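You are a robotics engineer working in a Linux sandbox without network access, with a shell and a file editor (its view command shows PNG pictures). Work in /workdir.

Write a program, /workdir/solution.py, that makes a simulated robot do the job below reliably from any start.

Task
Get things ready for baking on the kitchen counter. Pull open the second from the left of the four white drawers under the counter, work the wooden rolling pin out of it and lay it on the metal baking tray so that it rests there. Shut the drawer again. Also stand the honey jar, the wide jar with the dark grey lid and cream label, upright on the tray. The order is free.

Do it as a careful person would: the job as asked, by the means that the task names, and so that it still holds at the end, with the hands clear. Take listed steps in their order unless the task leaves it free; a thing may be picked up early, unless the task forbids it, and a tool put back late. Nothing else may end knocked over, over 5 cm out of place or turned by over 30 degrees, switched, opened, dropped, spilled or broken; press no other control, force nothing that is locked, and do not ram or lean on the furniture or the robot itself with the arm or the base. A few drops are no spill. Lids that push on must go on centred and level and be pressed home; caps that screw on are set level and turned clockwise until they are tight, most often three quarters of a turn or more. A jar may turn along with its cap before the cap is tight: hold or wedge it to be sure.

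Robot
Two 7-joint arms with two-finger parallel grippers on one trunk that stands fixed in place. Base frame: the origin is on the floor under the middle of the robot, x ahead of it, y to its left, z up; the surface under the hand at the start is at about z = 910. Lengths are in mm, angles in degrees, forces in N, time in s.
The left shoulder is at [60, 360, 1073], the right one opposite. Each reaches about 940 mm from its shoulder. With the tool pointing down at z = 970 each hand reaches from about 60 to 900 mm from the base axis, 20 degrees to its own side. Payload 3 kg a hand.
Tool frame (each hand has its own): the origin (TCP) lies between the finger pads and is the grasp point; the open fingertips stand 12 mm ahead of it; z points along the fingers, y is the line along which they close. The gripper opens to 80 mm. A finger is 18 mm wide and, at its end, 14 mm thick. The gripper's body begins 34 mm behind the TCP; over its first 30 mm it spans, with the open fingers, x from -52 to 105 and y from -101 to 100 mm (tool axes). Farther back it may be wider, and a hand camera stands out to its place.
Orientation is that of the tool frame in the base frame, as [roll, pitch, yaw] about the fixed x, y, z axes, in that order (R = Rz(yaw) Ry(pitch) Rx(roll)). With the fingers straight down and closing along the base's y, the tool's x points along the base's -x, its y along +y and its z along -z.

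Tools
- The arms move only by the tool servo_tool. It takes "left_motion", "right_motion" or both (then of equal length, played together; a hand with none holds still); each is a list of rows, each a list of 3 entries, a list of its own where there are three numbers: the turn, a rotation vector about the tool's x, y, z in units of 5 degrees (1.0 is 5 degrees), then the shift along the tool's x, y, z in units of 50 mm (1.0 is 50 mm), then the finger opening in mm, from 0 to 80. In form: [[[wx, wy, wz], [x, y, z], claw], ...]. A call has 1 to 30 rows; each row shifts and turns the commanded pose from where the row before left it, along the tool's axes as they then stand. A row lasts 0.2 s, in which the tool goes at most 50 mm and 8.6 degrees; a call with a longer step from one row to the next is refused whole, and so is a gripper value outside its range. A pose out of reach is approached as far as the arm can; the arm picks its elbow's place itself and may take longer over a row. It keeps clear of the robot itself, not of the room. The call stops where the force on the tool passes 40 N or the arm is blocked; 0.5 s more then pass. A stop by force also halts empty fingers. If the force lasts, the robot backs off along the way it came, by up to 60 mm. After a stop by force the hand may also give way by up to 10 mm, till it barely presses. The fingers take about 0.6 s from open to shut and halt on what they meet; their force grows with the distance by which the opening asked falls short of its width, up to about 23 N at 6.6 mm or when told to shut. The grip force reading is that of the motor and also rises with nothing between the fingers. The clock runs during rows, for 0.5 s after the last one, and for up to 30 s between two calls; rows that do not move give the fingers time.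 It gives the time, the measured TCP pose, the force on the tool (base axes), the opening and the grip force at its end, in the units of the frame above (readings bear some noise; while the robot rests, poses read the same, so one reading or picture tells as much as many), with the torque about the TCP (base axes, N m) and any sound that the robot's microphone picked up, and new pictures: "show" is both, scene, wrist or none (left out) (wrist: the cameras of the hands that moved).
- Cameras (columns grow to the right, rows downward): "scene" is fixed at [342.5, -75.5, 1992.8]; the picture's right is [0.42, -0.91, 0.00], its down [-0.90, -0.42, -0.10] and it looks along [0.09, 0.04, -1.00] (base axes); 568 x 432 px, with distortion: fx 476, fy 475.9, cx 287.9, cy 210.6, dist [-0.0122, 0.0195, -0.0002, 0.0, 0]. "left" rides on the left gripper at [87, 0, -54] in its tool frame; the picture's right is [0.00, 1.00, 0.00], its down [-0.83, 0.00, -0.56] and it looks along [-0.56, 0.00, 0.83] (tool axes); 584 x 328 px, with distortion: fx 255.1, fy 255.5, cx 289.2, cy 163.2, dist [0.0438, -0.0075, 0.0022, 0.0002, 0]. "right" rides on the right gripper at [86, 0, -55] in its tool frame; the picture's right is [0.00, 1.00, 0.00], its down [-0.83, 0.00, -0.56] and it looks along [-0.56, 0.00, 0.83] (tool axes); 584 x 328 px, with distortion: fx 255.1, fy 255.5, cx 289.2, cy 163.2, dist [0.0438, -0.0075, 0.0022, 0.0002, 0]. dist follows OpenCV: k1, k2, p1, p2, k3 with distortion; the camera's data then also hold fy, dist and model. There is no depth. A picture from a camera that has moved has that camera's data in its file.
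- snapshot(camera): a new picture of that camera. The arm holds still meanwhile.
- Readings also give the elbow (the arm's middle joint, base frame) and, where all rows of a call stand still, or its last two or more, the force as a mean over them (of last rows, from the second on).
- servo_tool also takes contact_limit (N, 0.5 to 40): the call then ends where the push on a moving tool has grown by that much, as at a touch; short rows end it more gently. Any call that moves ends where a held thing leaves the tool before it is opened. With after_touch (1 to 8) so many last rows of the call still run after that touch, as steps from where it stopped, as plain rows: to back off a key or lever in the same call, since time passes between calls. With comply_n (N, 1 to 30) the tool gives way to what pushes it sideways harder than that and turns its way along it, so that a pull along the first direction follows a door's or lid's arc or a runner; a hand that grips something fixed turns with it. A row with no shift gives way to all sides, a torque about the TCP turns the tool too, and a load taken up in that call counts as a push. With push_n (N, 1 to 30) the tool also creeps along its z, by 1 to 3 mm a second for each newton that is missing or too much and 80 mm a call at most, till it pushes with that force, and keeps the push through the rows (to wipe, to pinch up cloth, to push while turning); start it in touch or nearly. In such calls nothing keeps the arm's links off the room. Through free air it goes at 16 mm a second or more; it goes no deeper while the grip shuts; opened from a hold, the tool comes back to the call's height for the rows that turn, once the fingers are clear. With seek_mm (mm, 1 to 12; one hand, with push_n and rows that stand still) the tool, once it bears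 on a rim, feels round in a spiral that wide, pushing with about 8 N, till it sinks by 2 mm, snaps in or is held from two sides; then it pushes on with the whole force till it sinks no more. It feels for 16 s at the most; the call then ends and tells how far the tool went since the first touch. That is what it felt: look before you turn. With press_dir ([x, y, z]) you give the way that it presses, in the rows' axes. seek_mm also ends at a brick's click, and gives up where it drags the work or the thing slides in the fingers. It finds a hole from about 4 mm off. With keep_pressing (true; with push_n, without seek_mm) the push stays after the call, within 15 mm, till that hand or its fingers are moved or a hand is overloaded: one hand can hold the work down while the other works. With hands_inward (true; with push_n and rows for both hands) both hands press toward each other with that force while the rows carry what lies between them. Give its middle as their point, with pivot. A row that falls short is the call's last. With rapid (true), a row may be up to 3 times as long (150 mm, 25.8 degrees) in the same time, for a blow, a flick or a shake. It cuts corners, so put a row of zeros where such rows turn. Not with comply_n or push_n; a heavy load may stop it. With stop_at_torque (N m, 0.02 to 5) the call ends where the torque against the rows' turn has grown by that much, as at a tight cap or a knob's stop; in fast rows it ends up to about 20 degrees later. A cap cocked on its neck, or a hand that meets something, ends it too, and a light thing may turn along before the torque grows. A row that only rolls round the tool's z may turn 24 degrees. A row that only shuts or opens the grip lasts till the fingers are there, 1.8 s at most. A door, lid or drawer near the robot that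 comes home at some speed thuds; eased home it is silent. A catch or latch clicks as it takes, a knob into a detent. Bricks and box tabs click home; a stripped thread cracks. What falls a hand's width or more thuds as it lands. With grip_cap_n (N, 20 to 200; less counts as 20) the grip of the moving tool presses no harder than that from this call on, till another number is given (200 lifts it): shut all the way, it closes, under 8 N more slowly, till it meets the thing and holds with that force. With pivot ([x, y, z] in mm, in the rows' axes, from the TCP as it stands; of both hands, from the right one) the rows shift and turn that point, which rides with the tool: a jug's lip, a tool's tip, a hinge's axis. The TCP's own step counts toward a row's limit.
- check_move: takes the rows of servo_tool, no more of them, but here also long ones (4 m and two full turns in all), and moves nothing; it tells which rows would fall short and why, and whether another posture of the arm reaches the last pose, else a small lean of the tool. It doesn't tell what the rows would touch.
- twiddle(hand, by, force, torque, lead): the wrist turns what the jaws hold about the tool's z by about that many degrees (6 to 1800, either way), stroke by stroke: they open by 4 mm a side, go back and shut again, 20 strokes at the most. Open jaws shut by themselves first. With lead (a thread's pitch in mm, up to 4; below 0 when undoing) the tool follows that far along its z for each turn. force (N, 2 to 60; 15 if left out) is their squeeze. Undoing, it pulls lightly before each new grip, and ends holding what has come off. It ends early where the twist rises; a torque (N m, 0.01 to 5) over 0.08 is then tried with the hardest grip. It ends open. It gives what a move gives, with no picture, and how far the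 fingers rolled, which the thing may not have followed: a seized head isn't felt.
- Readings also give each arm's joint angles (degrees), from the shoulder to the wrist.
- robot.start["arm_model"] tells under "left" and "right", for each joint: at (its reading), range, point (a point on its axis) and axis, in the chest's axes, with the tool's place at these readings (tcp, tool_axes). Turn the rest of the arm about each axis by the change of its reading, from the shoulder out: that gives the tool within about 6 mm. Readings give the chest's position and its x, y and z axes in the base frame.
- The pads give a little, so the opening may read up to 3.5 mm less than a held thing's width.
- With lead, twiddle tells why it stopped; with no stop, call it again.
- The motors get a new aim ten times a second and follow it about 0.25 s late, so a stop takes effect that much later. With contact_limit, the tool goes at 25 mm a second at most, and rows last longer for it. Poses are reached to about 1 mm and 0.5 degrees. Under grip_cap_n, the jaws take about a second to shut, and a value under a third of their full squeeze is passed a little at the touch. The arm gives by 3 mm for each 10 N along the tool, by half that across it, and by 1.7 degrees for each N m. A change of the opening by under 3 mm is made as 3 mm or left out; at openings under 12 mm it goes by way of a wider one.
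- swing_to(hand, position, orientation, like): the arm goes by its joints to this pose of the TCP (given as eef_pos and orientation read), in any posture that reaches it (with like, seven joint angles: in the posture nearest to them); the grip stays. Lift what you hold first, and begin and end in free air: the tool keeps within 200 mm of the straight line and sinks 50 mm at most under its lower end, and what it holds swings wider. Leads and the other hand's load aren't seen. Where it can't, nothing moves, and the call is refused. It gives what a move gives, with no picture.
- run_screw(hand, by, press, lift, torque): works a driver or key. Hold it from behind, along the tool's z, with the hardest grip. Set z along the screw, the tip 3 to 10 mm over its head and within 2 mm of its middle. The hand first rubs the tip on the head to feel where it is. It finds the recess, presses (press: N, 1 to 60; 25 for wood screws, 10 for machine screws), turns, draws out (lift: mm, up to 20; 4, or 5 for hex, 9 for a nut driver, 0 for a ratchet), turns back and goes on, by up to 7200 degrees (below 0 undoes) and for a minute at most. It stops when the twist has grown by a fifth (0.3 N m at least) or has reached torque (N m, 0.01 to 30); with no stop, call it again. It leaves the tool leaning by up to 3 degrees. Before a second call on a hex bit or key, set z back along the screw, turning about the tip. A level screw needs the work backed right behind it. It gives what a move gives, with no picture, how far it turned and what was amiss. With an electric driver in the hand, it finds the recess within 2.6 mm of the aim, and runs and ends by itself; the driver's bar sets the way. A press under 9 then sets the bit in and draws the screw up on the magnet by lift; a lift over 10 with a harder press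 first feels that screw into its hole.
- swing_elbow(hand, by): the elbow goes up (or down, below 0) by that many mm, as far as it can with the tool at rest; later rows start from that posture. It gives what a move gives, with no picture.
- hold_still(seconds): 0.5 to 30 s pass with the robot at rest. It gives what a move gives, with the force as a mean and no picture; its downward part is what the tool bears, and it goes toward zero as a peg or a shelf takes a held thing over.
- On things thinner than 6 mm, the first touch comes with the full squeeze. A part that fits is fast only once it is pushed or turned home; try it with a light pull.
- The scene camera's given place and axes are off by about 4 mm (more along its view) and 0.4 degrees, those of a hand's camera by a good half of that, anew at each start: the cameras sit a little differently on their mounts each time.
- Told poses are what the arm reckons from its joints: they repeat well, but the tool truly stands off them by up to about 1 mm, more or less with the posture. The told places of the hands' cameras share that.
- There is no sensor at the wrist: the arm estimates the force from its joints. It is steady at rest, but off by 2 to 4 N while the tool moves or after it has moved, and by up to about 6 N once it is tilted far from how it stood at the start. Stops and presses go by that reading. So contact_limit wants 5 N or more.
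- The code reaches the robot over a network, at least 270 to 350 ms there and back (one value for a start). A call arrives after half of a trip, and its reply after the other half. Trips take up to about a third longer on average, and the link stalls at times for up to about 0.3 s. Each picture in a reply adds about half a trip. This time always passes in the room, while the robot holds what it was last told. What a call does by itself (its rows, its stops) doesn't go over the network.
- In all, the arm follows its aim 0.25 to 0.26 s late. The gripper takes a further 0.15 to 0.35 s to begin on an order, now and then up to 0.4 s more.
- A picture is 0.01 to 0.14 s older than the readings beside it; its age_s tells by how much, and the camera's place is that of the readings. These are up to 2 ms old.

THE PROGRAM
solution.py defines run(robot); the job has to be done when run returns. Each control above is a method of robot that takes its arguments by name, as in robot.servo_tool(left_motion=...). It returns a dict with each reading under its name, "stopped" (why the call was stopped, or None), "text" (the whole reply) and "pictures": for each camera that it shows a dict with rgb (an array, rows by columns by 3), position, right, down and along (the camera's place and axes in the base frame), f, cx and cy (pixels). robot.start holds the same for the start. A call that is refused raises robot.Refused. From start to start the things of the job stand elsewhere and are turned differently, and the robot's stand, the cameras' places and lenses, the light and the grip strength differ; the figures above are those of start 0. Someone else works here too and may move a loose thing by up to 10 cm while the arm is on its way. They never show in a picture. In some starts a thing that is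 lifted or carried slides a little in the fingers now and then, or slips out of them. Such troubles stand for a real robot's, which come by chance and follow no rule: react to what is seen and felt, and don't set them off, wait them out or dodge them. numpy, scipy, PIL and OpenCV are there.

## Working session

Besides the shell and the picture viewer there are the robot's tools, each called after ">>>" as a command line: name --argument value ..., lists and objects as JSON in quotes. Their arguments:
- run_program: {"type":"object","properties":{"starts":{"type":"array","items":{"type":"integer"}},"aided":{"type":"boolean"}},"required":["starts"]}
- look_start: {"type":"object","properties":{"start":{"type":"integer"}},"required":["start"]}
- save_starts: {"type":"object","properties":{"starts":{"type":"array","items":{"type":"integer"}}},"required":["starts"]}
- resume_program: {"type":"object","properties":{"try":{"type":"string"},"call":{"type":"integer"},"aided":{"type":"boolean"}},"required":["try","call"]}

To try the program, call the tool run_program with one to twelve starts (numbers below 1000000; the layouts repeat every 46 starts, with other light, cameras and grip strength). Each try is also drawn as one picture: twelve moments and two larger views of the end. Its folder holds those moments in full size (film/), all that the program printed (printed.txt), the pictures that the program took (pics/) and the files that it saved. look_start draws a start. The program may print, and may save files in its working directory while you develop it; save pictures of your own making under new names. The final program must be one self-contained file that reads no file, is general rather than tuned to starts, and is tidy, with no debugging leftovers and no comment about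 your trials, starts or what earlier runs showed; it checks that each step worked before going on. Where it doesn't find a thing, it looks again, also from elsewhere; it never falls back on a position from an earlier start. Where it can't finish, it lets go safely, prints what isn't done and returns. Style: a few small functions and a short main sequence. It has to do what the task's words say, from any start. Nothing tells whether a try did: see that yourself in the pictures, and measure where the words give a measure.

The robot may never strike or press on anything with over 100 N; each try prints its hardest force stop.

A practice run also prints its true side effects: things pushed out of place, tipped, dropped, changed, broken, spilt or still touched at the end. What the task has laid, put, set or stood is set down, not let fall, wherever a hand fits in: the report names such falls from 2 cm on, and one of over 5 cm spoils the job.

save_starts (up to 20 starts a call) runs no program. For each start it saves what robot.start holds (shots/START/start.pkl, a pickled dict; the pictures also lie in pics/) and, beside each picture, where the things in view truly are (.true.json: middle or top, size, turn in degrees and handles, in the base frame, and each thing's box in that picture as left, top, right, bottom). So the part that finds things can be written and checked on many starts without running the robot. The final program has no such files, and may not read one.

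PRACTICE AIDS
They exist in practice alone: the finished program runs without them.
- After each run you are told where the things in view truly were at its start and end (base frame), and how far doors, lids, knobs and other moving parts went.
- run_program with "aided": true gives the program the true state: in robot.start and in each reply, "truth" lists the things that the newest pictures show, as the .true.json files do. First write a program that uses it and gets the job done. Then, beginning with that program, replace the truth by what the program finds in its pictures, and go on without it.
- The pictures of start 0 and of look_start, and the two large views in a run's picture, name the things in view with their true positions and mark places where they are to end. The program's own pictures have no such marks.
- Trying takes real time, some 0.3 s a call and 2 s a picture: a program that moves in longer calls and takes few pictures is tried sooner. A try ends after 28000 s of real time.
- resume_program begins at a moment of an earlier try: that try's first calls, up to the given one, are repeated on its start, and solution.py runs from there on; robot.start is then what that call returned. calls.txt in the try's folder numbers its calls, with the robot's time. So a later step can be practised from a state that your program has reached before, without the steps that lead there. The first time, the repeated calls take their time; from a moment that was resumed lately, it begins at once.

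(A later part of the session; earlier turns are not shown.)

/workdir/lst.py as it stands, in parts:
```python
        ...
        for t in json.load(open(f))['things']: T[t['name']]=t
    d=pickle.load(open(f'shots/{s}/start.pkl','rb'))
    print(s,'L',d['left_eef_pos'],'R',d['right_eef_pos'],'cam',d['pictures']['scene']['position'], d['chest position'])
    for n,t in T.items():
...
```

```bash
cd /workdir; mkdir -p v; cat > mont.py <<'E'
import pickle,sys,cv2,numpy as np
def sheet(starts,cam,name,cols=3):
    ims=[]
    for s in starts:
        d=pickle.load(open(f'shots/{s}/start.pkl','rb'))
        im=d['pictures'][cam]['rgb'][:,:,::-1].copy()
        cv2.putText(im,str(s),(5,20),0,0.7,(0,255,255),2)
        ims.append(im)
    h=max(i.shape[0] for i in ims); w=max(i.shape[1] for i in ims)
    ims=[cv2.copyMakeBorder(i,0,h-i.shape[0],0,w-i.shape[1],0) for i in ims]
    while len(ims)%cols: ims.append(np.zeros_like(ims[0]))
    cv2.imwrite(name,np.vstack([np.hstack(ims[i:i+cols]) for i in range(0,len(ims),cols)]))
if __name__=='__main__':
    sheet(range(0,9),'scene','v/s0.png')
    sheet(range(9,18),'scene','v/s1.png')
    sheet(range(18,27),'scene','v/s2.png')
    sheet(range(27,36),'scene','v/s3.png')
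E
python3 mont.py; python3 -c "
import pickle
for s in range(36):
    d=pickle.load(open(f'shots/{s}/start.pkl','rb'))
    print(s,[(c,p['rgb'].shape[:2],p['f'],p['model'],list(p['dist'])) for c,p in d['pictures'].items() if c!='right'],d['left_orientation'],d['right_orientation'])
" | sed 's/np.float64//g'
```

```text
0 [('scene', (432, 568), 476.0, 'radial', [(-0.0122), (0.0195), (-0.0002), (0.0), (0.0)]), ('left', (328, 584), 255.1, 'radial', [(0.0438), (-0.0075), (0.0022), (0.0002), (0.0)])] [180.0, 0.0, 180.0] [-180.0, 0.0, -180.0]
1 [('scene', (432, 568), 580.3, 'radial', [(-0.0122), (0.0195), (-0.0002), (0.0), (0.0)]), ('left', (328, 584), 255.1, 'radial', [(0.0438), (-0.0075), (0.0022), (0.0002), (0.0)])] [-180.0, 0.0, -179.9] [-180.0, 0.0, -179.9]
2 [('scene', (432, 568), 580.3, 'radial', [(-0.0122), (0.0195), (-0.0002), (0.0), (0.0)]), ('left', (328, 584), 255.1, 'radial', [(0.0438), (-0.0075), (0.0022), (0.0002), (0.0)])] [-179.9, 0.0, -180.0] [-180.0, 0.0, -180.0]
3 [('scene', (432, 568), 580.3, 'radial', [(-0.0122), (0.0195), (-0.0002), (0.0), (0.0)]), ('left', (328, 584), 255.1, 'radial', [(0.0438), (-0.0075), (0.0022), (0.0002), (0.0)])] [-180.0, 0.0, -180.0] [-180.0, -0.1, -180.0]
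4 [('scene', (432, 568), 580.3, 'radial', [(-0.0122), (0.0195), (-0.0002), (0.0), (0.0)]), ('left', (328, 584), 255.1, 'radial', [(0.0438), (-0.0075), (0.0022), (0.0002), (0.0)])] [-180.0, 0.0, 180.0] [-180.0, 0.1, 179.9]
5 [('scene', (432, 568), 580.3, 'radial', [(-0.0122), (0.0195), (-0.0002), (0.0), (0.0)]), ('left', (328, 584), 255.1, 'radial', [(0.0438), (-0.0075), (0.0022), (0.0002), (0.0)])] [179.9, 0.1, 179.9] [-180.0, 0.1, 180.0]
6 [('scene', (432, 568), 580.3, 'radial', [(-0.0122), (0.0195), (-0.0002), (0.0), (0.0)]), ('left', (328, 584), 255.1, 'radial', [(0.0438), (-0.0075), (0.0022), (0.0002), (0.0)])] [180.0, 0.0, -180.0] [-180.0, 0.0, -180.0]
7 [('scene', (432, 568), 580.3, 'radial', [(-0.0122), (0.0195), (-0.0002), (0.0), (0.0)]), ('left', (328, 584), 255.1, 'radial', [(0.0438), (-0.0075), (0.0022), (0.0002), (0.0)])] [180.0, 0.2, -180.0] [180.0, 0.0, 179.9]
8 [('scene', (432, 568), 580.3, 'radial', [(-0.0122), (0.0195), (-0.0002), (0.0), (0.0)]), ('left', (328, 584), 255.1, 'radial', [(0.0438), (-0.0075), (0.0022), (0.0002), (0.0)])] [180.0, 0.0, 180.0] [-180.0, 0.0, -180.0]
9 [('scene', (432, 568), 580.3, 'radial', [(-0.0122), (0.0195), (-0.0002), (0.0), (0.0)]), ('left', (328, 584), 255.1, 'radial', [(0.0438), (-0.0075), (0.0022), (0.0002), (0.0)])] [180.0, 0.0, 180.0] [-180.0, 0.0, -180.0]
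10 [('scene', (432, 568), 494.9, 'radial', [(-0.0122), (0.0195), (-0.0002), (0.0), (0.0)]), ('left', (328, 584), 255.1, 'radial', [(0.0438), (-0.0075), (0.0022), (0.0002), (0.0)])] [-180.0, 0.0, 179.9] [-180.0, 0.0, 180.0]
11 [('scene', (432, 568), 483.1, 'radial', [(-0.0122), (0.0195), (-0.0002), (0.0), (0.0)]), ('left', (328, 584), 255.1, 'radial', [(0.0438), (-0.0075), (0.0022), (0.0002), (0.0)])] [-180.0, -0.1, -180.0] [180.0, 0.0, -179.9]
12 [('scene', (432, 568), 578.6, 'radial', [(-0.0122), (0.0195), (-0.0002), (0.0), (0.0)]), ('left', (328, 584), 255.1, 'radial', [(0.0438), (-0.0075), (0.0022), (0.0002), (0.0)])] [-180.0, 0.0, -180.0] [180.0, 0.0, 179.9]
13 [('scene', (432, 568), 412.6, 'radial', [(-0.0122), (0.0195), (-0.0002), (0.0), (0.0)]), ('left', (328, 584), 255.1, 'radial', [(0.0438), (-0.0075), (0.0022), (0.0002), (0.0)])] [-180.0, 0.0, 180.0] [-180.0, 0.0, 180.0]
14 [('scene', (432, 568), 476.6, 'radial', [(-0.0122), (0.0195), (-0.0002), (0.0), (0.0)]), ('left', (328, 584), 255.1, 'radial', [(0.0438), (-0.0075), (0.0022), (0.0002), (0.0)])] [-180.0, 0.0, 180.0] [-180.0, 0.0, -180.0]
15 [('scene', (432, 568), 436.9, 'radial', [(-0.0122), (0.0195), (-0.0002), (0.0), (0.0)]), ('left', (328, 584), 255.1, 'radial', [(0.0438), (-0.0075), (0.0022), (0.0002), (0.0)])] [-180.0, 0.0, -180.0] [-180.0, 0.0, 180.0]
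16 [('scene', (432, 568), 580.3, 'radial', [(-0.0122), (0.0195), (-0.0002), (0.0), (0.0)]), ('left', (328, 584), 255.1, 'radial', [(0.0438), (-0.0075), (0.0022), (0.0002), (0.0)])] [180.0, 0.0, -180.0] [179.9, 0.0, -180.0]
17 [('scene', (432, 568), 562.3, 'radial', [(-0.0122), (0.0195), (-0.0002), (0.0), (0.0)]), ('left', (328, 584), 255.1, 'radial', [(0.0438), (-0.0075), (0.0022), (0.0002), (0.0)])] [180.0, 0.0, -180.0] [-180.0, -0.1, 180.0]
18 [('scene', (432, 568), 578.9, 'radial', [(-0.0122), (0.0195), (-0.0002), (0.0), (0.0)]), ('left', (328, 584), 255.1, 'radial', [(0.0438), (-0.0075), (0.0022), (0.0002), (0.0)])] [180.0, 0.0, -180.0] [179.9, 0.1, 179.9]
19 [('scene', (432, 568), 476.7, 'radial', [(-0.0122), (0.0195), (-0.0002), (0.0), (0.0)]), ('left', (328, 584), 255.1, 'radial', [(0.0438), (-0.0075), (0.0022), (0.0002), (0.0)])] [180.0, 0.0, 179.9] [-180.0, 0.0, -180.0]
20 [('scene', (432, 568), 458.3, 'radial', [(-0.0122), (0.0195), (-0.0002), (0.0), (0.0)]), ('left', (328, 584), 255.1, 'radial', [(0.0438), (-0.0075), (0.0022), (0.0002), (0.0)])] [-180.0, 0.0, -180.0] [-180.0, 0.0, 180.0]
21 [('scene', (432, 568), 580.3, 'radial', [(-0.0122), (0.0195), (-0.0002), (0.0), (0.0)]), ('left', (328, 584), 255.1, 'radial', [(0.0438), (-0.0075), (0.0022), (0.0002), (0.0)])] [180.0, 0.0, -180.0] [-180.0, 0.0, 180.0]
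22 [('scene', (432, 568), 580.3, 'radial', [(-0.0122), (0.0195), (-0.0002), (0.0), (0.0)]), ('left', (328, 584), 255.1, 'radial', [(0.0438), (-0.0075), (0.0022), (0.0002), (0.0)])] [-180.0, 0.1, 180.0] [-180.0, -0.1, -180.0]
23 [('scene', (432, 568), 580.3, 'radial', [(-0.0122), (0.0195), (-0.0002), (0.0), (0.0)]), ('left', (328, 584), 255.1, 'radial', [(0.0438), (-0.0075), (0.0022), (0.0002), (0.0)])] [180.0, 0.0, 180.0] [-180.0, 0.0, -180.0]
24 [('scene', (432, 568), 580.3, 'radial', [(-0.0122), (0.0195), (-0.0002), (0.0), (0.0)]), ('left', (328, 584), 255.1, 'radial', [(0.0438), (-0.0075), (0.0022), (0.0002), (0.0)])] [-180.0, 0.0, -180.0] [180.0, 0.0, 180.0]
25 [('scene', (432, 568), 580.3, 'radial', [(-0.0122), (0.0195), (-0.0002), (0.0), (0.0)]), ('left', (328, 584), 255.1, 'radial', [(0.0438), (-0.0075), (0.0022), (0.0002), (0.0)])] [-180.0, 0.1, -179.9] [-180.0, 0.0, 180.0]
26 [('scene', (432, 568), 340.6, 'radial', [(-0.0122), (0.0195), (-0.0002), (0.0), (0.0)]), ('left', (328, 584), 255.1, 'radial', [(0.0438), (-0.0075), (0.0022), (0.0002), (0.0)])] [180.0, 0.0, -180.0] [-180.0, 0.1, 179.9]
27 [('scene', (432, 568), 441.1, 'radial', [(-0.0122), (0.0195), (-0.0002), (0.0), (0.0)]), ('left', (328, 584), 255.1, 'radial', [(0.0438), (-0.0075), (0.0022), (0.0002), (0.0)])] [180.0, 0.0, 179.9] [-180.0, 0.1, -180.0]
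28 [('scene', (432, 568), 580.3, 'radial', [(-0.0122), (0.0195), (-0.0002), (0.0), (0.0)]), ('left', (328, 584), 255.1, 'radial', [(0.0438), (-0.0075), (0.0022), (0.0002), (0.0)])] [-180.0, 0.0, -180.0] [180.0, 0.0, 179.9]
29 [('scene', (432, 568), 398.4, 'radial', [(-0.0122), (0.0195), (-0.0002), (0.0), (0.0)]), ('left', (328, 584), 255.1, 'radial', [(0.0438), (-0.0075), (0.0022), (0.0002), (0.0)])] [180.0, 0.0, 180.0] [-179.9, -0.1, 180.0]
30 [('scene', (432, 568), 580.3, 'radial', [(-0.0122), (0.0195), (-0.0002), (0.0), (0.0)]), ('left', (328, 584), 255.1, 'radial', [(0.0438), (-0.0075), (0.0022), (0.0002), (0.0)])] [180.0, 0.0, -180.0] [180.0, 0.0, 179.8]
31 [('scene', (432, 568), 580.3, 'radial', [(-0.0122), (0.0195), (-0.0002), (0.0), (0.0)]), ('left', (328, 584), 255.1, 'radial', [(0.0438), (-0.0075), (0.0022), (0.0002), (0.0)])] [-180.0, 0.0, 179.9] [179.9, 0.1, 180.0]
32 [('scene', (432, 568), 541.9, 'radial', [(-0.0122), (0.0195), (-0.0002), (0.0), (0.0)]), ('left', (328, 584), 255.1, 'radial', [(0.0438), (-0.0075), (0.0022), (0.0002), (0.0)])] [-180.0, 0.0, 180.0] [-180.0, -0.1, -180.0]
33 [('scene', (432, 568), 494.6, 'radial', [(-0.0122), (0.0195), (-0.0002), (0.0), (0.0)]), ('left', (328, 584), 255.1, 'radial', [(0.0438), (-0.0075), (0.0022), (0.0002), (0.0)])] [180.0, 0.0, -180.0] [179.9, 0.0, 179.8]
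34 [('scene', (432, 568), 580.3, 'radial', [(-0.0122), (0.0195), (-0.0002), (0.0), (0.0)]), ('left', (328, 584), 255.1, 'radial', [(0.0438), (-0.0075), (0.0022), (0.0002), (0.0)])] [180.0, 0.0, 179.9] [180.0, 0.0, 180.0]
35 [('scene', (432, 568), 426.4, 'radial', [(-0.0122), (0.0195), (-0.0002), (0.0), (0.0)]), ('left', (328, 584), 255.1, 'radial', [(0.0438), (-0.0075), (0.0022), (0.0002), (0.0)])] [-180.0, 0.0, 179.9] [-180.0, 0.0, -180.0]
```

View /workdir/v/s0.png

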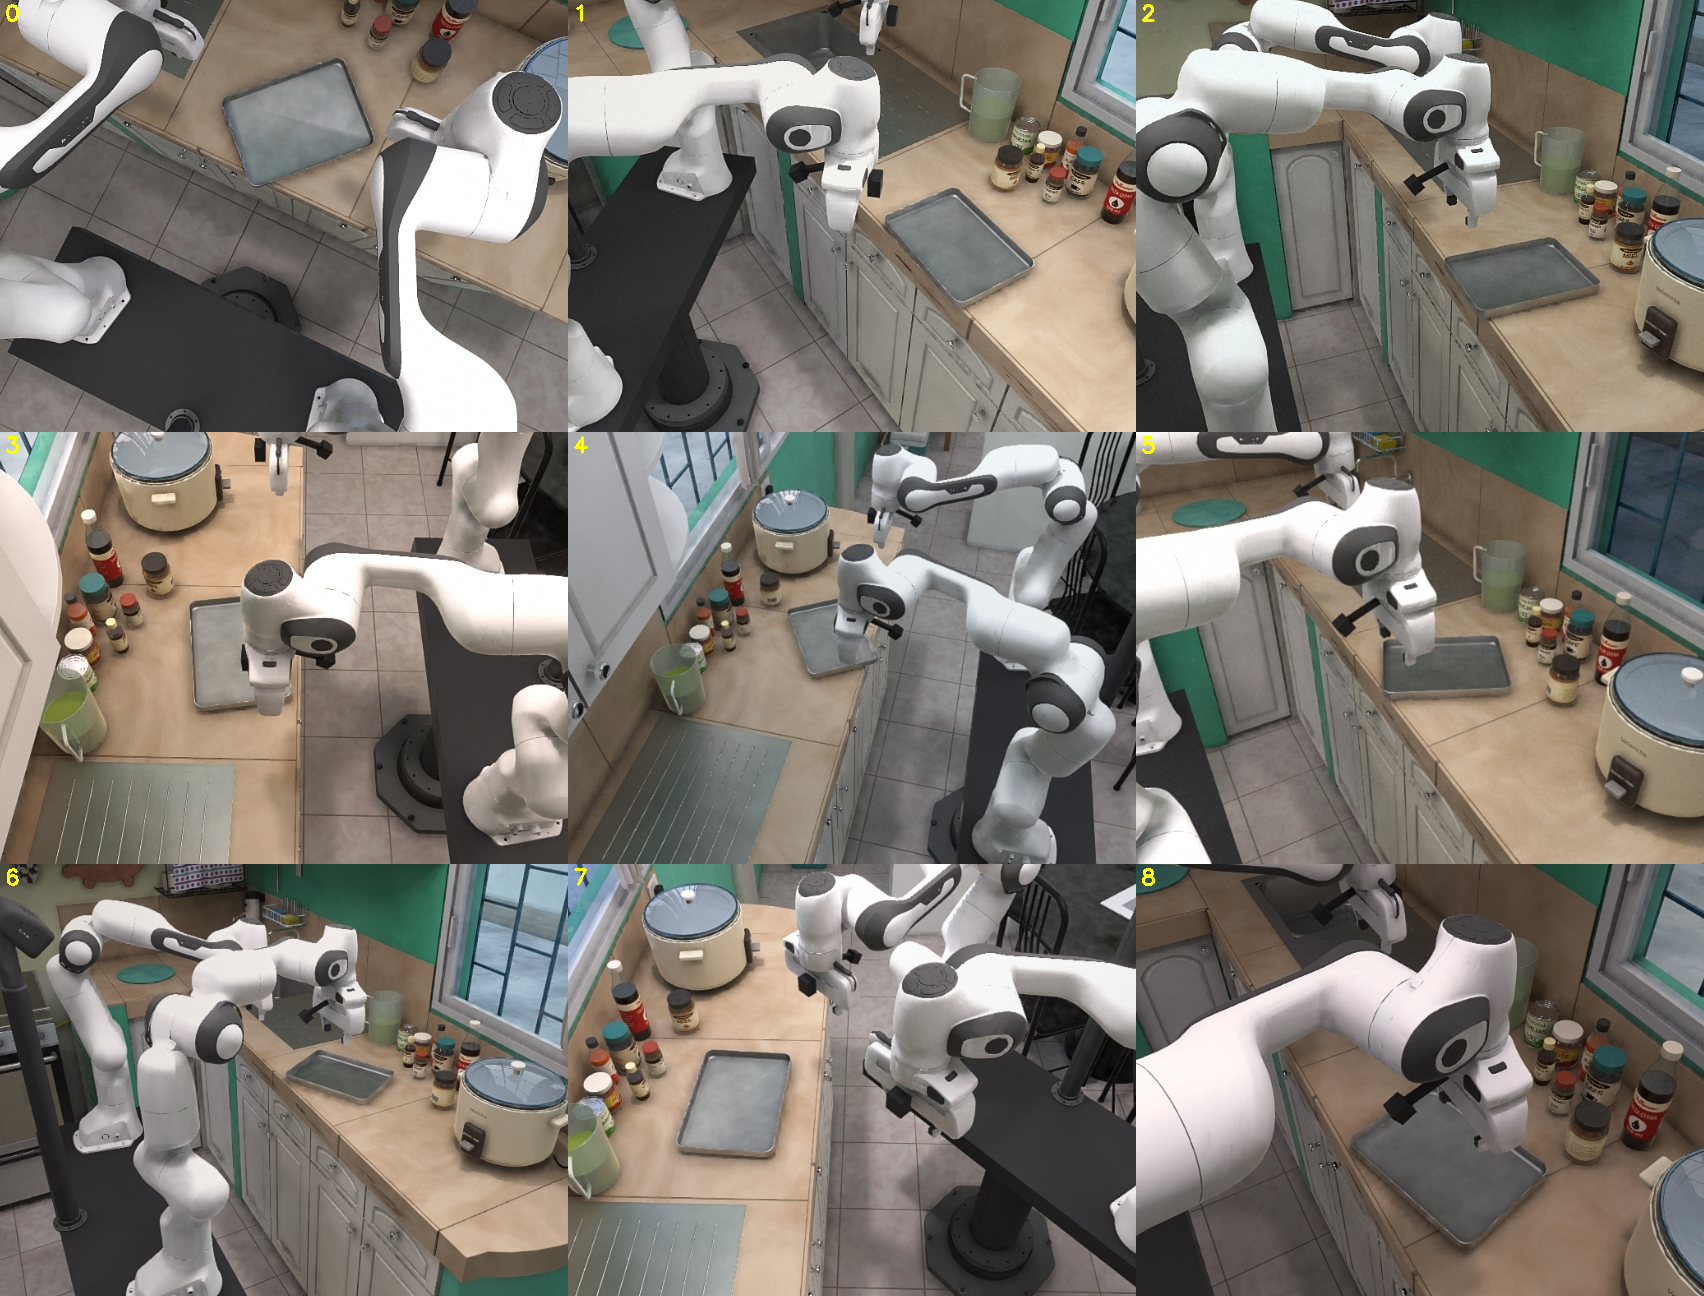

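View /workdir/v/s1.png

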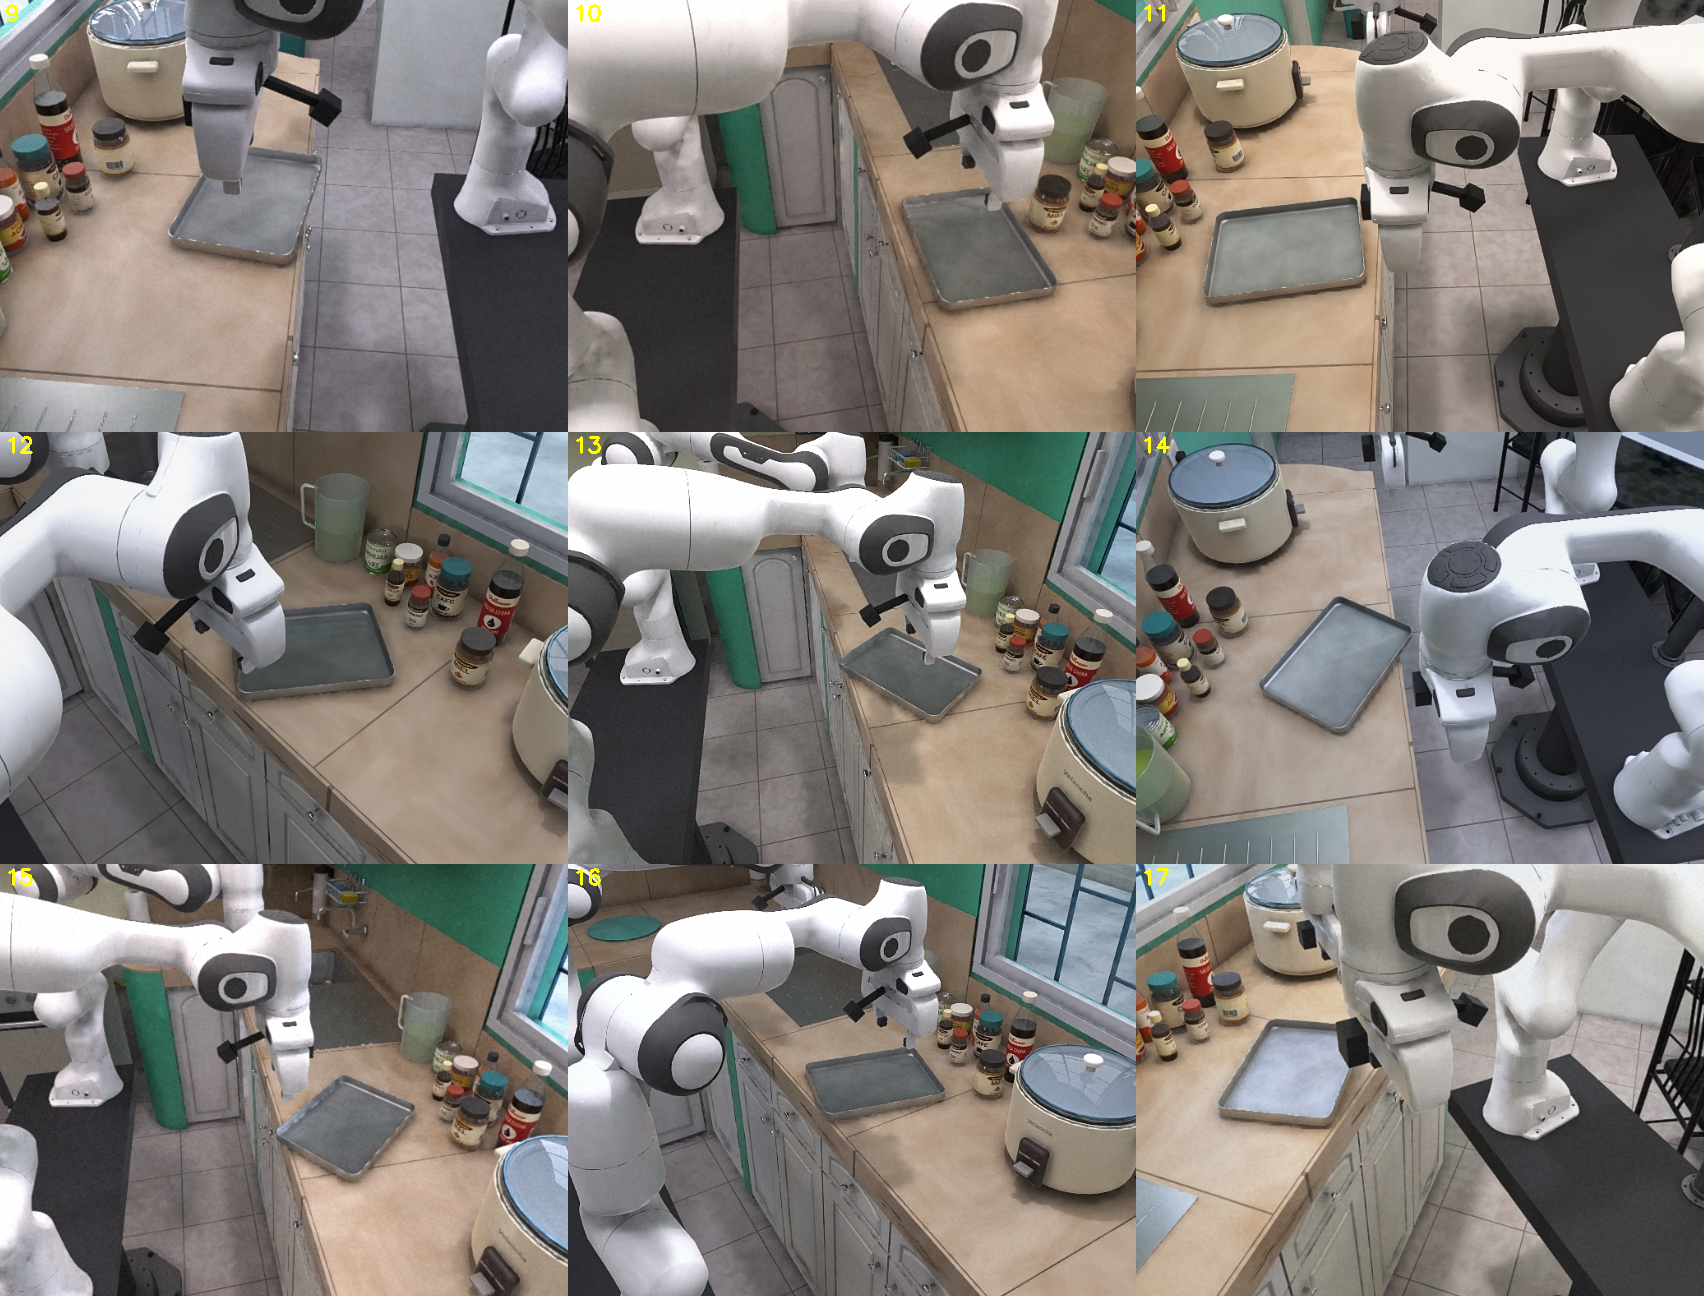

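View /workdir/v/s3.png

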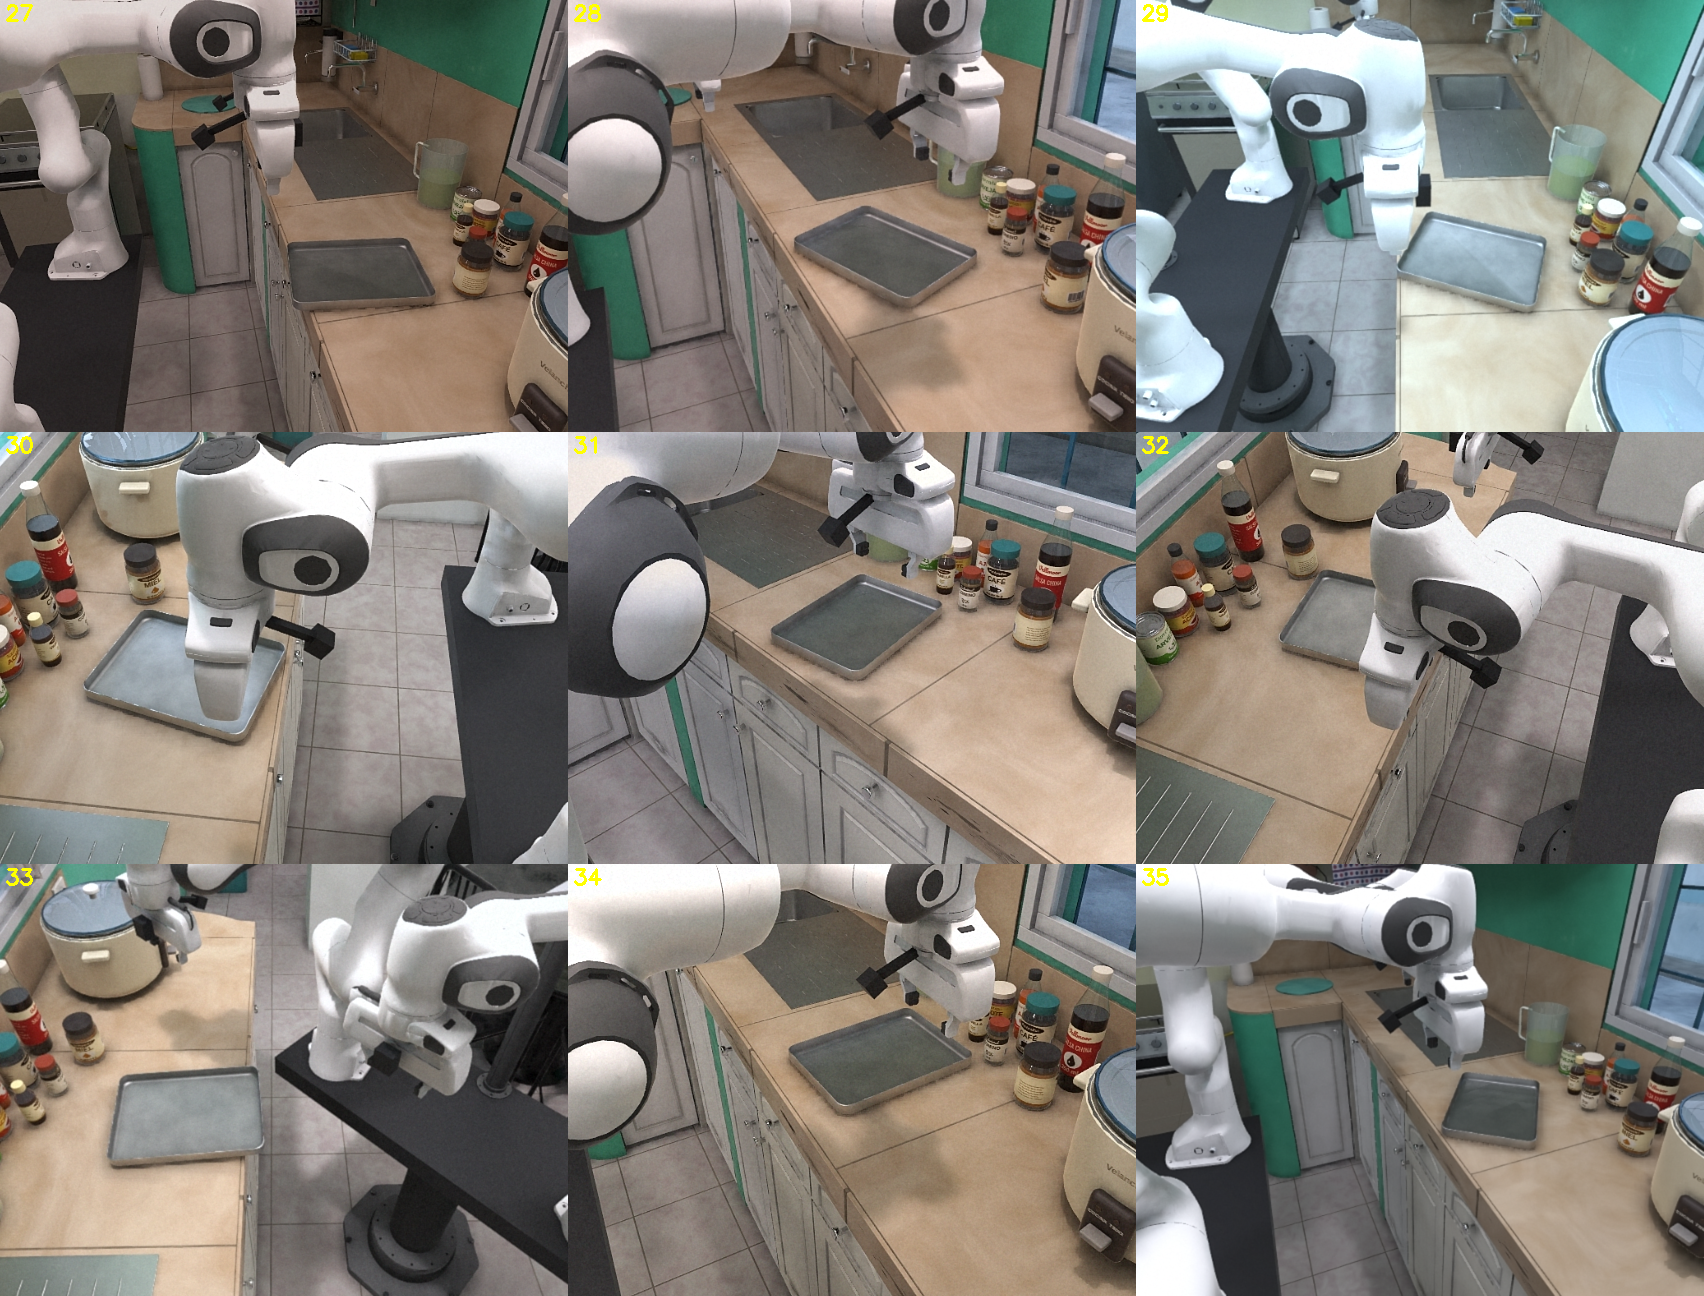

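```bash
cd /workdir; cat > devlib.py <<'E'
import numpy as np, cv2, pickle
from scipy.spatial.transform import Rotation as Rot
def pose(r,h):
    return np.array(r[h+'_eef_pos'],float), Rot.from_euler('xyz',r[h+'_orientation'],degrees=True).as_matrix()
def tool(yaw=0,tilt=0,spin=0):
    """fingers down, tipped forward by tilt toward heading yaw; spin about the fingers"""
    return (Rot.from_euler('z',yaw,degrees=True)*Rot.from_euler('y',-tilt,degrees=True)).as_matrix()@np.diag([-1.,1,-1])@Rot.from_euler('z',spin,degrees=True).as_matrix()
def rows(p,R,way,claw,step=45,turn=8):
    out=[]
    for q,S in way:
        q=np.array(q,float)
        w=Rot.from_matrix(R.T@S).as_rotvec()
        n=max(1,int(np.ceil(max(np.linalg.norm(q-p)/step,np.degrees(np.linalg.norm(w))/turn))))
        d=(q-p)/n
        for i in range(n):
            out.append([list(np.degrees(w/n)/5),list(R.T@d/50),claw])
            R=R@Rot.from_rotvec(w/n).as_matrix()
        p=q
    return out
class Bot:
    def __init__(s,robot):
        s.robot=robot; s.r=robot.start; s.claw={'left':80,'right':80}; s.n=0
    def log(s,h,tag=''):
        r=s.r
        print(tag,h,r['clock'],r[h+'_eef_pos'],r[h+'_orientation'],'F',r[h+'_contact_force'],'gap',r[h+'_finger_gap'],r[h+'_gripper_force'],'q',r[h+'_joint angles'],'el',r[h+'_elbow'],r['stopped'])
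    def go(s,h,way,claw=None,step=45,turn=8,tag='',**k):
        if claw is not None: s.claw[h]=claw
        p,R=pose(s.r,h)
        rw=rows(p,R,way,s.claw[h],step,turn)
        for i in range(0,len(rw),30):
            s.r=s.robot.servo_tool(**{h+'_motion':rw[i:i+30]},**k)
            if s.r['stopped']: break
        s.log(h,tag)
        return s.r
    def grip(s,h,claw,**k):
        s.claw[h]=claw
        s.r=s.robot.servo_tool(**{h+'_motion':[[[0,0,0],[0,0,0],claw]]*2},**k)
        s.log(h,'grip')
    def snap(s,c,tag=''):
        r=s.robot.snapshot(camera=c)
        pickle.dump(r,open(f'snap{s.n:02d}_{c}_{tag}.pkl','wb')); s.n+=1
        return r
E
cat > mk.sh <<'E'
#!/bin/bash
# mk.sh body.py -> solution.py
cat /workdir/devlib.py "$1" > /workdir/solution.py
E
chmod +x mk.sh
cat > e1.py <<'E'
def run(robot):
    b=Bot(robot)
    print(robot.start.keys())
    r=b.go('left',[((250,330,1100),tool(0,10))])
    print(r['text'])
    r=b.go('right',[((250,-300,1100),tool(0,10))])
    r=b.snap('left'); print(r.keys(), r['text']); b.snap('right'); b.snap('scene')
    b.go('left',[((300,400,900),tool(0,25))])
    b.snap('left')
    b.go('left',[((300,400,900),tool(30,25))])
    b.snap('left')
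    b.go('left',[((300,160,900),tool(0,25))])
    b.snap('left')
    b.go('left',[((300,360,1100),tool(0,0))])
    b.go('right',[((300,-300,900),tool(0,25))])
    b.snap('right')
    b.snap('scene')
E
./mk.sh e1.py
```

```text
(no output)
```

>>> run_program --starts '[2]' --aided true

```text
start 2: the program ran to its end; ended at 19 s after 15 calls; force stops 0; side effects: none; picture: runs/003_start2/film.png
truly, at the start (base frame, mm): second counter drawer middle [771.0, 112.0, 731.0], slid to 0.0 (shut 0.0, open 370.0); baking tray middle [701.0, -179.0, 922.0], turned -1.0 degrees; jar of honey middle [961.0, -218.0, 962.0], turned -19.0 degrees; rice cooker lever middle [783.0, -512.0, 974.0], slid to -0.0 (shut 0.0, open 16.0); jug of lemonade middle [1043.0, 240.0, 995.0], turned 110.0 degrees; bottle of vanilla essence middle [1000.0, 0.0, 965.0], turned -75.0 degrees
truly, at the end (base frame, mm): second counter drawer middle [771.0, 112.0, 731.0], slid to 0.0 (shut 0.0, open 370.0); baking tray middle [701.0, -179.0, 922.0], turned -1.0 degrees; jar of honey middle [961.0, -218.0, 962.0], turned -19.0 degrees
truly, parts that move: second counter drawer slides from 0 (shut) to 370 (open) mm: 0 at the start, 0 to 0 on the way, 0 at the end; rice cooker lever slides from 0 (shut) to 16 (open) mm: -0 at the start, -0 to -0 on the way, -0 at the end
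dict_keys(['stopped', 'text', 'clock', 'left_eef_pos', 'left_orientation', 'left_contact_force', 'left_wrist_torque', 'left_finger_gap', 'left_gripper_force', 'left_joint angles', 'left_elbow', 'right_eef_pos', 'right_orientation', 'right_contact_force', 'right_wrist_torque', 'right_finger_gap', 'right_gripper_force', 'right_joint angles', 'right_elbow', 'chest position', 'chest axes', 'truth', 'pictures', 'arm_model'])
 left 2.9 [249.7, 329.7, 1099.0] [-179.7, 10.1, -180.0] F [0.5, -1.2, -1.0] gap 80.0 0.1 q [10.6, -85.3, 0.1, 171.7, -1.5, 83.6, 10.6] el [-243.1, 417.1, 1180.9] None
clock: 2.9
left_eef_pos: [249.7, 329.7, 1099.0]
left_orientation: [-179.7, 10.1, -180.0]
left_contact_force: [0.5, -1.2, -1.0]
left_wrist_torque: [0.09, 0.01, 0.09]
left_finger_gap: 80.0
left_gripper_force: 0.1
left_joint angles: [10.6, -85.3, 0.1, 171.7, -1.5, 83.6, 10.6]
left_elbow: [-243.1, 417.1, 1180.9]
right_eef_pos: [508.3, -266.4, 1172.9]
right_orientation: [-180.0, 0.0, -180.0]
right_contact_force: [-1.0, 0.0, 0.8]
right_wrist_torque: [0.06, -0.04, 0.02]
right_finger_gap: 80.0
right_gripper_force: 0.2
right_joint angles: [5.8, -18.6, 5.2, 123.4, 1.7, 75.1, 10.3]
right_elbow: [36.0, -355.1, 1399.1]
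left joints allow a turn about the tool's z of: [260.0, -150.0]
chest position: [-0.1, 0.1, 1072.9]
chest axes: [[1.0, 0.0001, 0.0001], [-0.0001, 1.0, -0.0001], [-0.0001, 0.0001, 1.0]]
 right 5.9 [250.4, -300.1, 1100.1] [-179.9, 10.0, 179.8] F [0.5, 0.2, 0.2] gap 80.0 0.0 q [11.4, -83.0, 6.8, 170.7, 4.5, 82.5, 12.7] el [-240.1, -410.0, 1193.0] None
dict_keys(['stopped', 'text', 'taken', 'truth', 'pictures']) taken
 left 9.6 [258.5, 339.8, 1070.9] [-180.0, 11.9, -179.7] F [-0.8, -0.5, -0.2] gap 80.0 0.1 q [49.4, -98.3, -28.6, 173.7, -37.9, 95.5, 45.1] el [-120.0, 631.1, 1099.1] None
 left 11.2 [259.0, 340.0, 1070.6] [-180.0, 11.9, -179.7] F [-1.6, -0.8, 0.0] gap 80.0 0.0 q [50.0, -98.4, -29.1, 173.6, -38.4, 95.7, 45.6] el [-117.1, 633.1, 1098.0] None
 left 13.0 [260.3, 337.5, 1068.3] [179.9, 11.9, -179.7] F [-1.5, -0.2, 0.3] gap 80.0 0.2 q [51.7, -98.7, -29.9, 173.7, -39.6, 96.2, 47.2] el [-108.1, 639.2, 1095.8] None
 left 15.6 [299.2, 360.3, 1100.6] [179.9, 0.0, -179.9] F [0.5, -0.6, -1.0] gap 80.0 0.1 q [53.8, -79.8, -35.9, 159.0, -35.6, 96.9, 41.6] el [-77.9, 630.0, 1195.1] None
 right 18.1 [259.3, -299.9, 1067.4] [179.9, 12.1, -179.9] F [0.4, -0.1, 0.2] gap 80.0 0.0 q [-24.6, -98.4, 33.2, 173.7, 38.4, 92.3, -20.5] el [-215.0, -184.9, 1095.0] None
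```

```bash
cd /workdir; ls runs/003_start2 runs/003_start2/pics; cat runs/003_start2/calls.txt; cat > sh.py <<'E'
import sys,cv2,numpy as np
def sheet(files,name,cols=2,scale=1):
    ims=[cv2.imread(f) if isinstance(f,str) else f for f in files]
    if scale!=1: ims=[cv2.resize(i,None,fx=scale,fy=scale,interpolation=cv2.INTER_CUBIC if scale>1 else cv2.INTER_AREA) for i in ims]
    h=max(i.shape[0] for i in ims); w=max(i.shape[1] for i in ims)
    ims=[cv2.copyMakeBorder(i,0,h-i.shape[0],0,w-i.shape[1],0) for i in ims]
    while len(ims)%cols: ims.append(np.zeros_like(ims[0]))
    cv2.imwrite(name,np.vstack([np.hstack(ims[i:i+cols]) for i in range(0,len(ims),cols)]))
if __name__=='__main__':
    sheet(sys.argv[3:],'/workdir/v/t.png',int(sys.argv[1]),float(sys.argv[2]))
E
python3 sh.py 2 1.4 $(ls runs/003_start2/pics/*.png | sed -n '4,7p')
```

```text
runs/003_start2:
calls.txt
film
film.png
pics
printed.txt
snap00_left_.pkl
snap01_right_.pkl
snap02_scene_.pkl
snap03_left_.pkl
snap04_left_.pkl
snap05_left_.pkl
snap06_right_.pkl
snap07_scene_.pkl
solution.py

runs/003_start2/pics:
000_left.json
000_left.png
000_right.json
000_right.png
000_scene.json
000_scene.png
004_left.json
004_left.png
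005_right.json
005_right.png
006_scene.json
006_scene.png
008_left.json
008_left.png
010_left.json
010_left.png
013_left.json
013_left.png
017_right.json
017_right.png
018_scene.json
018_scene.png
1 2.9 s servo_tool
2 5.9 s servo_tool
3 6.3 s snapshot
4 6.8 s snapshot
5 7.4 s snapshot
6 9.6 s servo_tool
7 10.0 s snapshot
8 11.2 s servo_tool
9 11.7 s snapshot
10 13.0 s servo_tool
11 13.4 s snapshot
12 15.6 s servo_tool
13 18.1 s servo_tool
14 18.5 s snapshot
15 19.0 s snapshot
```

View /workdir/v/t.png

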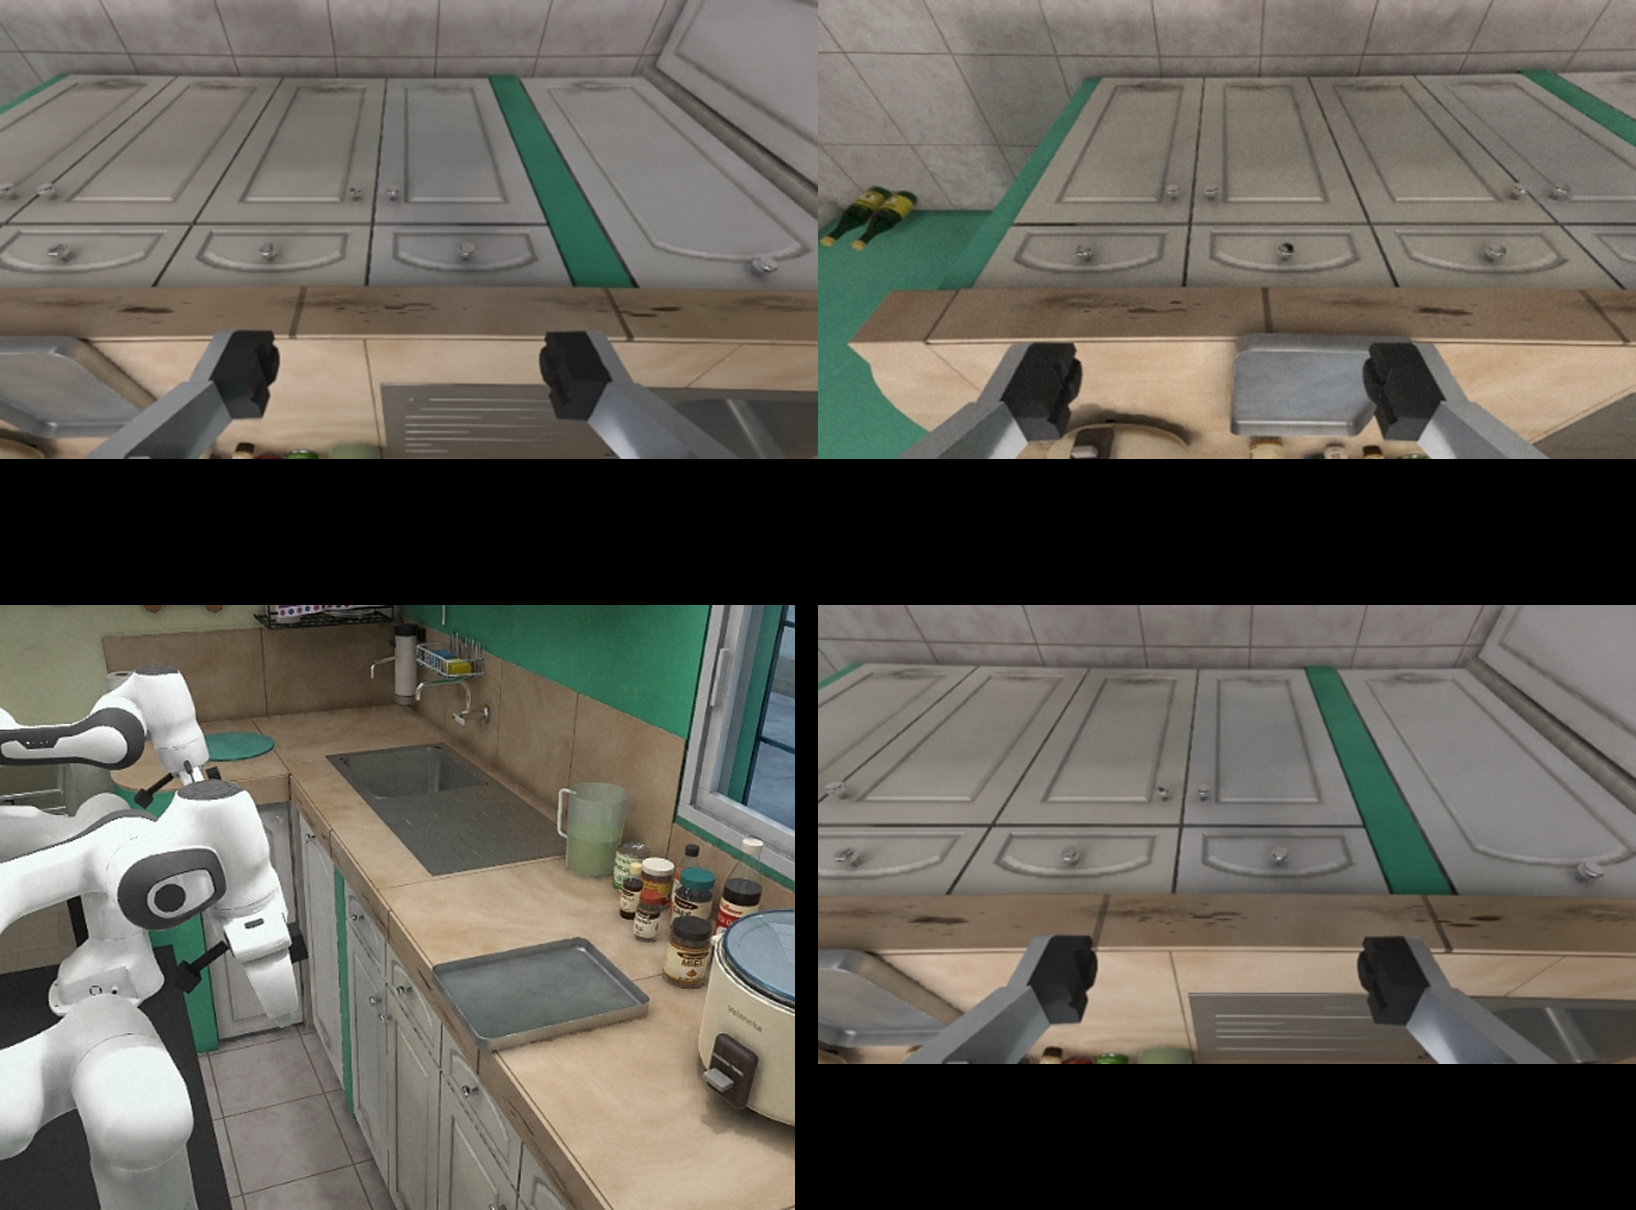

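```bash
cd /workdir; cat > geo.py <<'E'
import numpy as np, cv2, pickle
def project(c,P):
    d=np.asarray(P,float)-c['position']
    z=d@c['along']; zz=np.where(z>1,z,np.nan)
    x=d@c['right']/zz; y=d@c['down']/zz
    k1,k2,p1,p2,k3=c['dist']; r=x*x+y*y
    r=np.where(r<3,r,np.nan)
    g=1+k1*r+k2*r*r+k3*r**3
    u=x*g+2*p1*x*y+p2*(r+2*x*x); v=y*g+p1*(r+2*y*y)+2*p2*x*y
    return np.stack([c['cx']+c['f']*u,c['cy']+c['fy']*v],-1)
def rays(c,uv):
    K=np.array([[c['f'],0,c['cx']],[0,c['fy'],c['cy']],[0,0,1]])
    n=cv2.undistortPoints(np.asarray(uv,float).reshape(-1,1,2),K,np.asarray(c['dist'],float)).reshape(-1,2)
    d=n[:,:1]*c['right']+n[:,1:]*c['down']+c['along']
    return d/np.linalg.norm(d,axis=1,keepdims=True)
def warp(c,P):
    uv=np.nan_to_num(project(c,P),nan=-10).astype(np.float32)
    return cv2.remap(c['rgb'],uv[...,0],uv[...,1],cv2.INTER_CUBIC)
def pic(f):
    r=pickle.load(open(f,'rb')); return list(r['pictures'].values())[0]
def grid(im,us,vs,step=100):
    im=np.ascontiguousarray(im)
    for i,u in enumerate(us):
        if round(u,3)%step==0: cv2.line(im,(i,0),(i,8),(0,255,255)); cv2.putText(im,str(int(u)),(i,20),0,0.4,(0,255,255))
    for j,v in enumerate(vs):
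        if round(v,3)%step==0: cv2.line(im,(0,j),(8,j),(0,255,255)); cv2.putText(im,str(int(v)),(10,j+4),0,0.4,(0,255,255))
    return im
def tri(obs):
    A=np.zeros((3,3));b=np.zeros(3)
    for c,uv in obs:
        d=rays(c,[uv])[0]; M=np.eye(3)-np.outer(d,d); A+=M; b+=M@c['position']
    return np.linalg.solve(A,b)
E
python3 -c "
from geo import *
ys=np.arange(900,-750,-1.);zs=np.arange(950,560,-1.)
Y,Z=np.meshgrid(ys,zs)
o=[]
for f in ['snap00_left_','snap01_right_']:
    c=pic('runs/003_start2/'+f+'.pkl')
    o.append(grid(warp(c,np.stack([Y*0+590,Y,Z],-1))[...,::-1],ys,zs,50))
cv2.imwrite('v/t.png',np.vstack(o))
L=pic('runs/003_start2/snap00_left_.pkl');R=pic('runs/003_start2/snap01_right_.pkl')
print(tri([(L,(266/1.4,250/1.4)),(R,((1495-818)/1.4,252/1.4))]))
print(tri([(L,(193/1.4,225/1.4)),(R,((1367-818)/1.4,225/1.4))]))
print(tri([(L,(302/1.4,288/1.4)),(R,((1578-818)/1.4,291/1.4))]))
"
```

```text
[568.72722328 112.25126724 762.86741508]
[596.16750143 -46.67534349 676.51825673]
[569.07122447 182.79400769 833.97913607]
```

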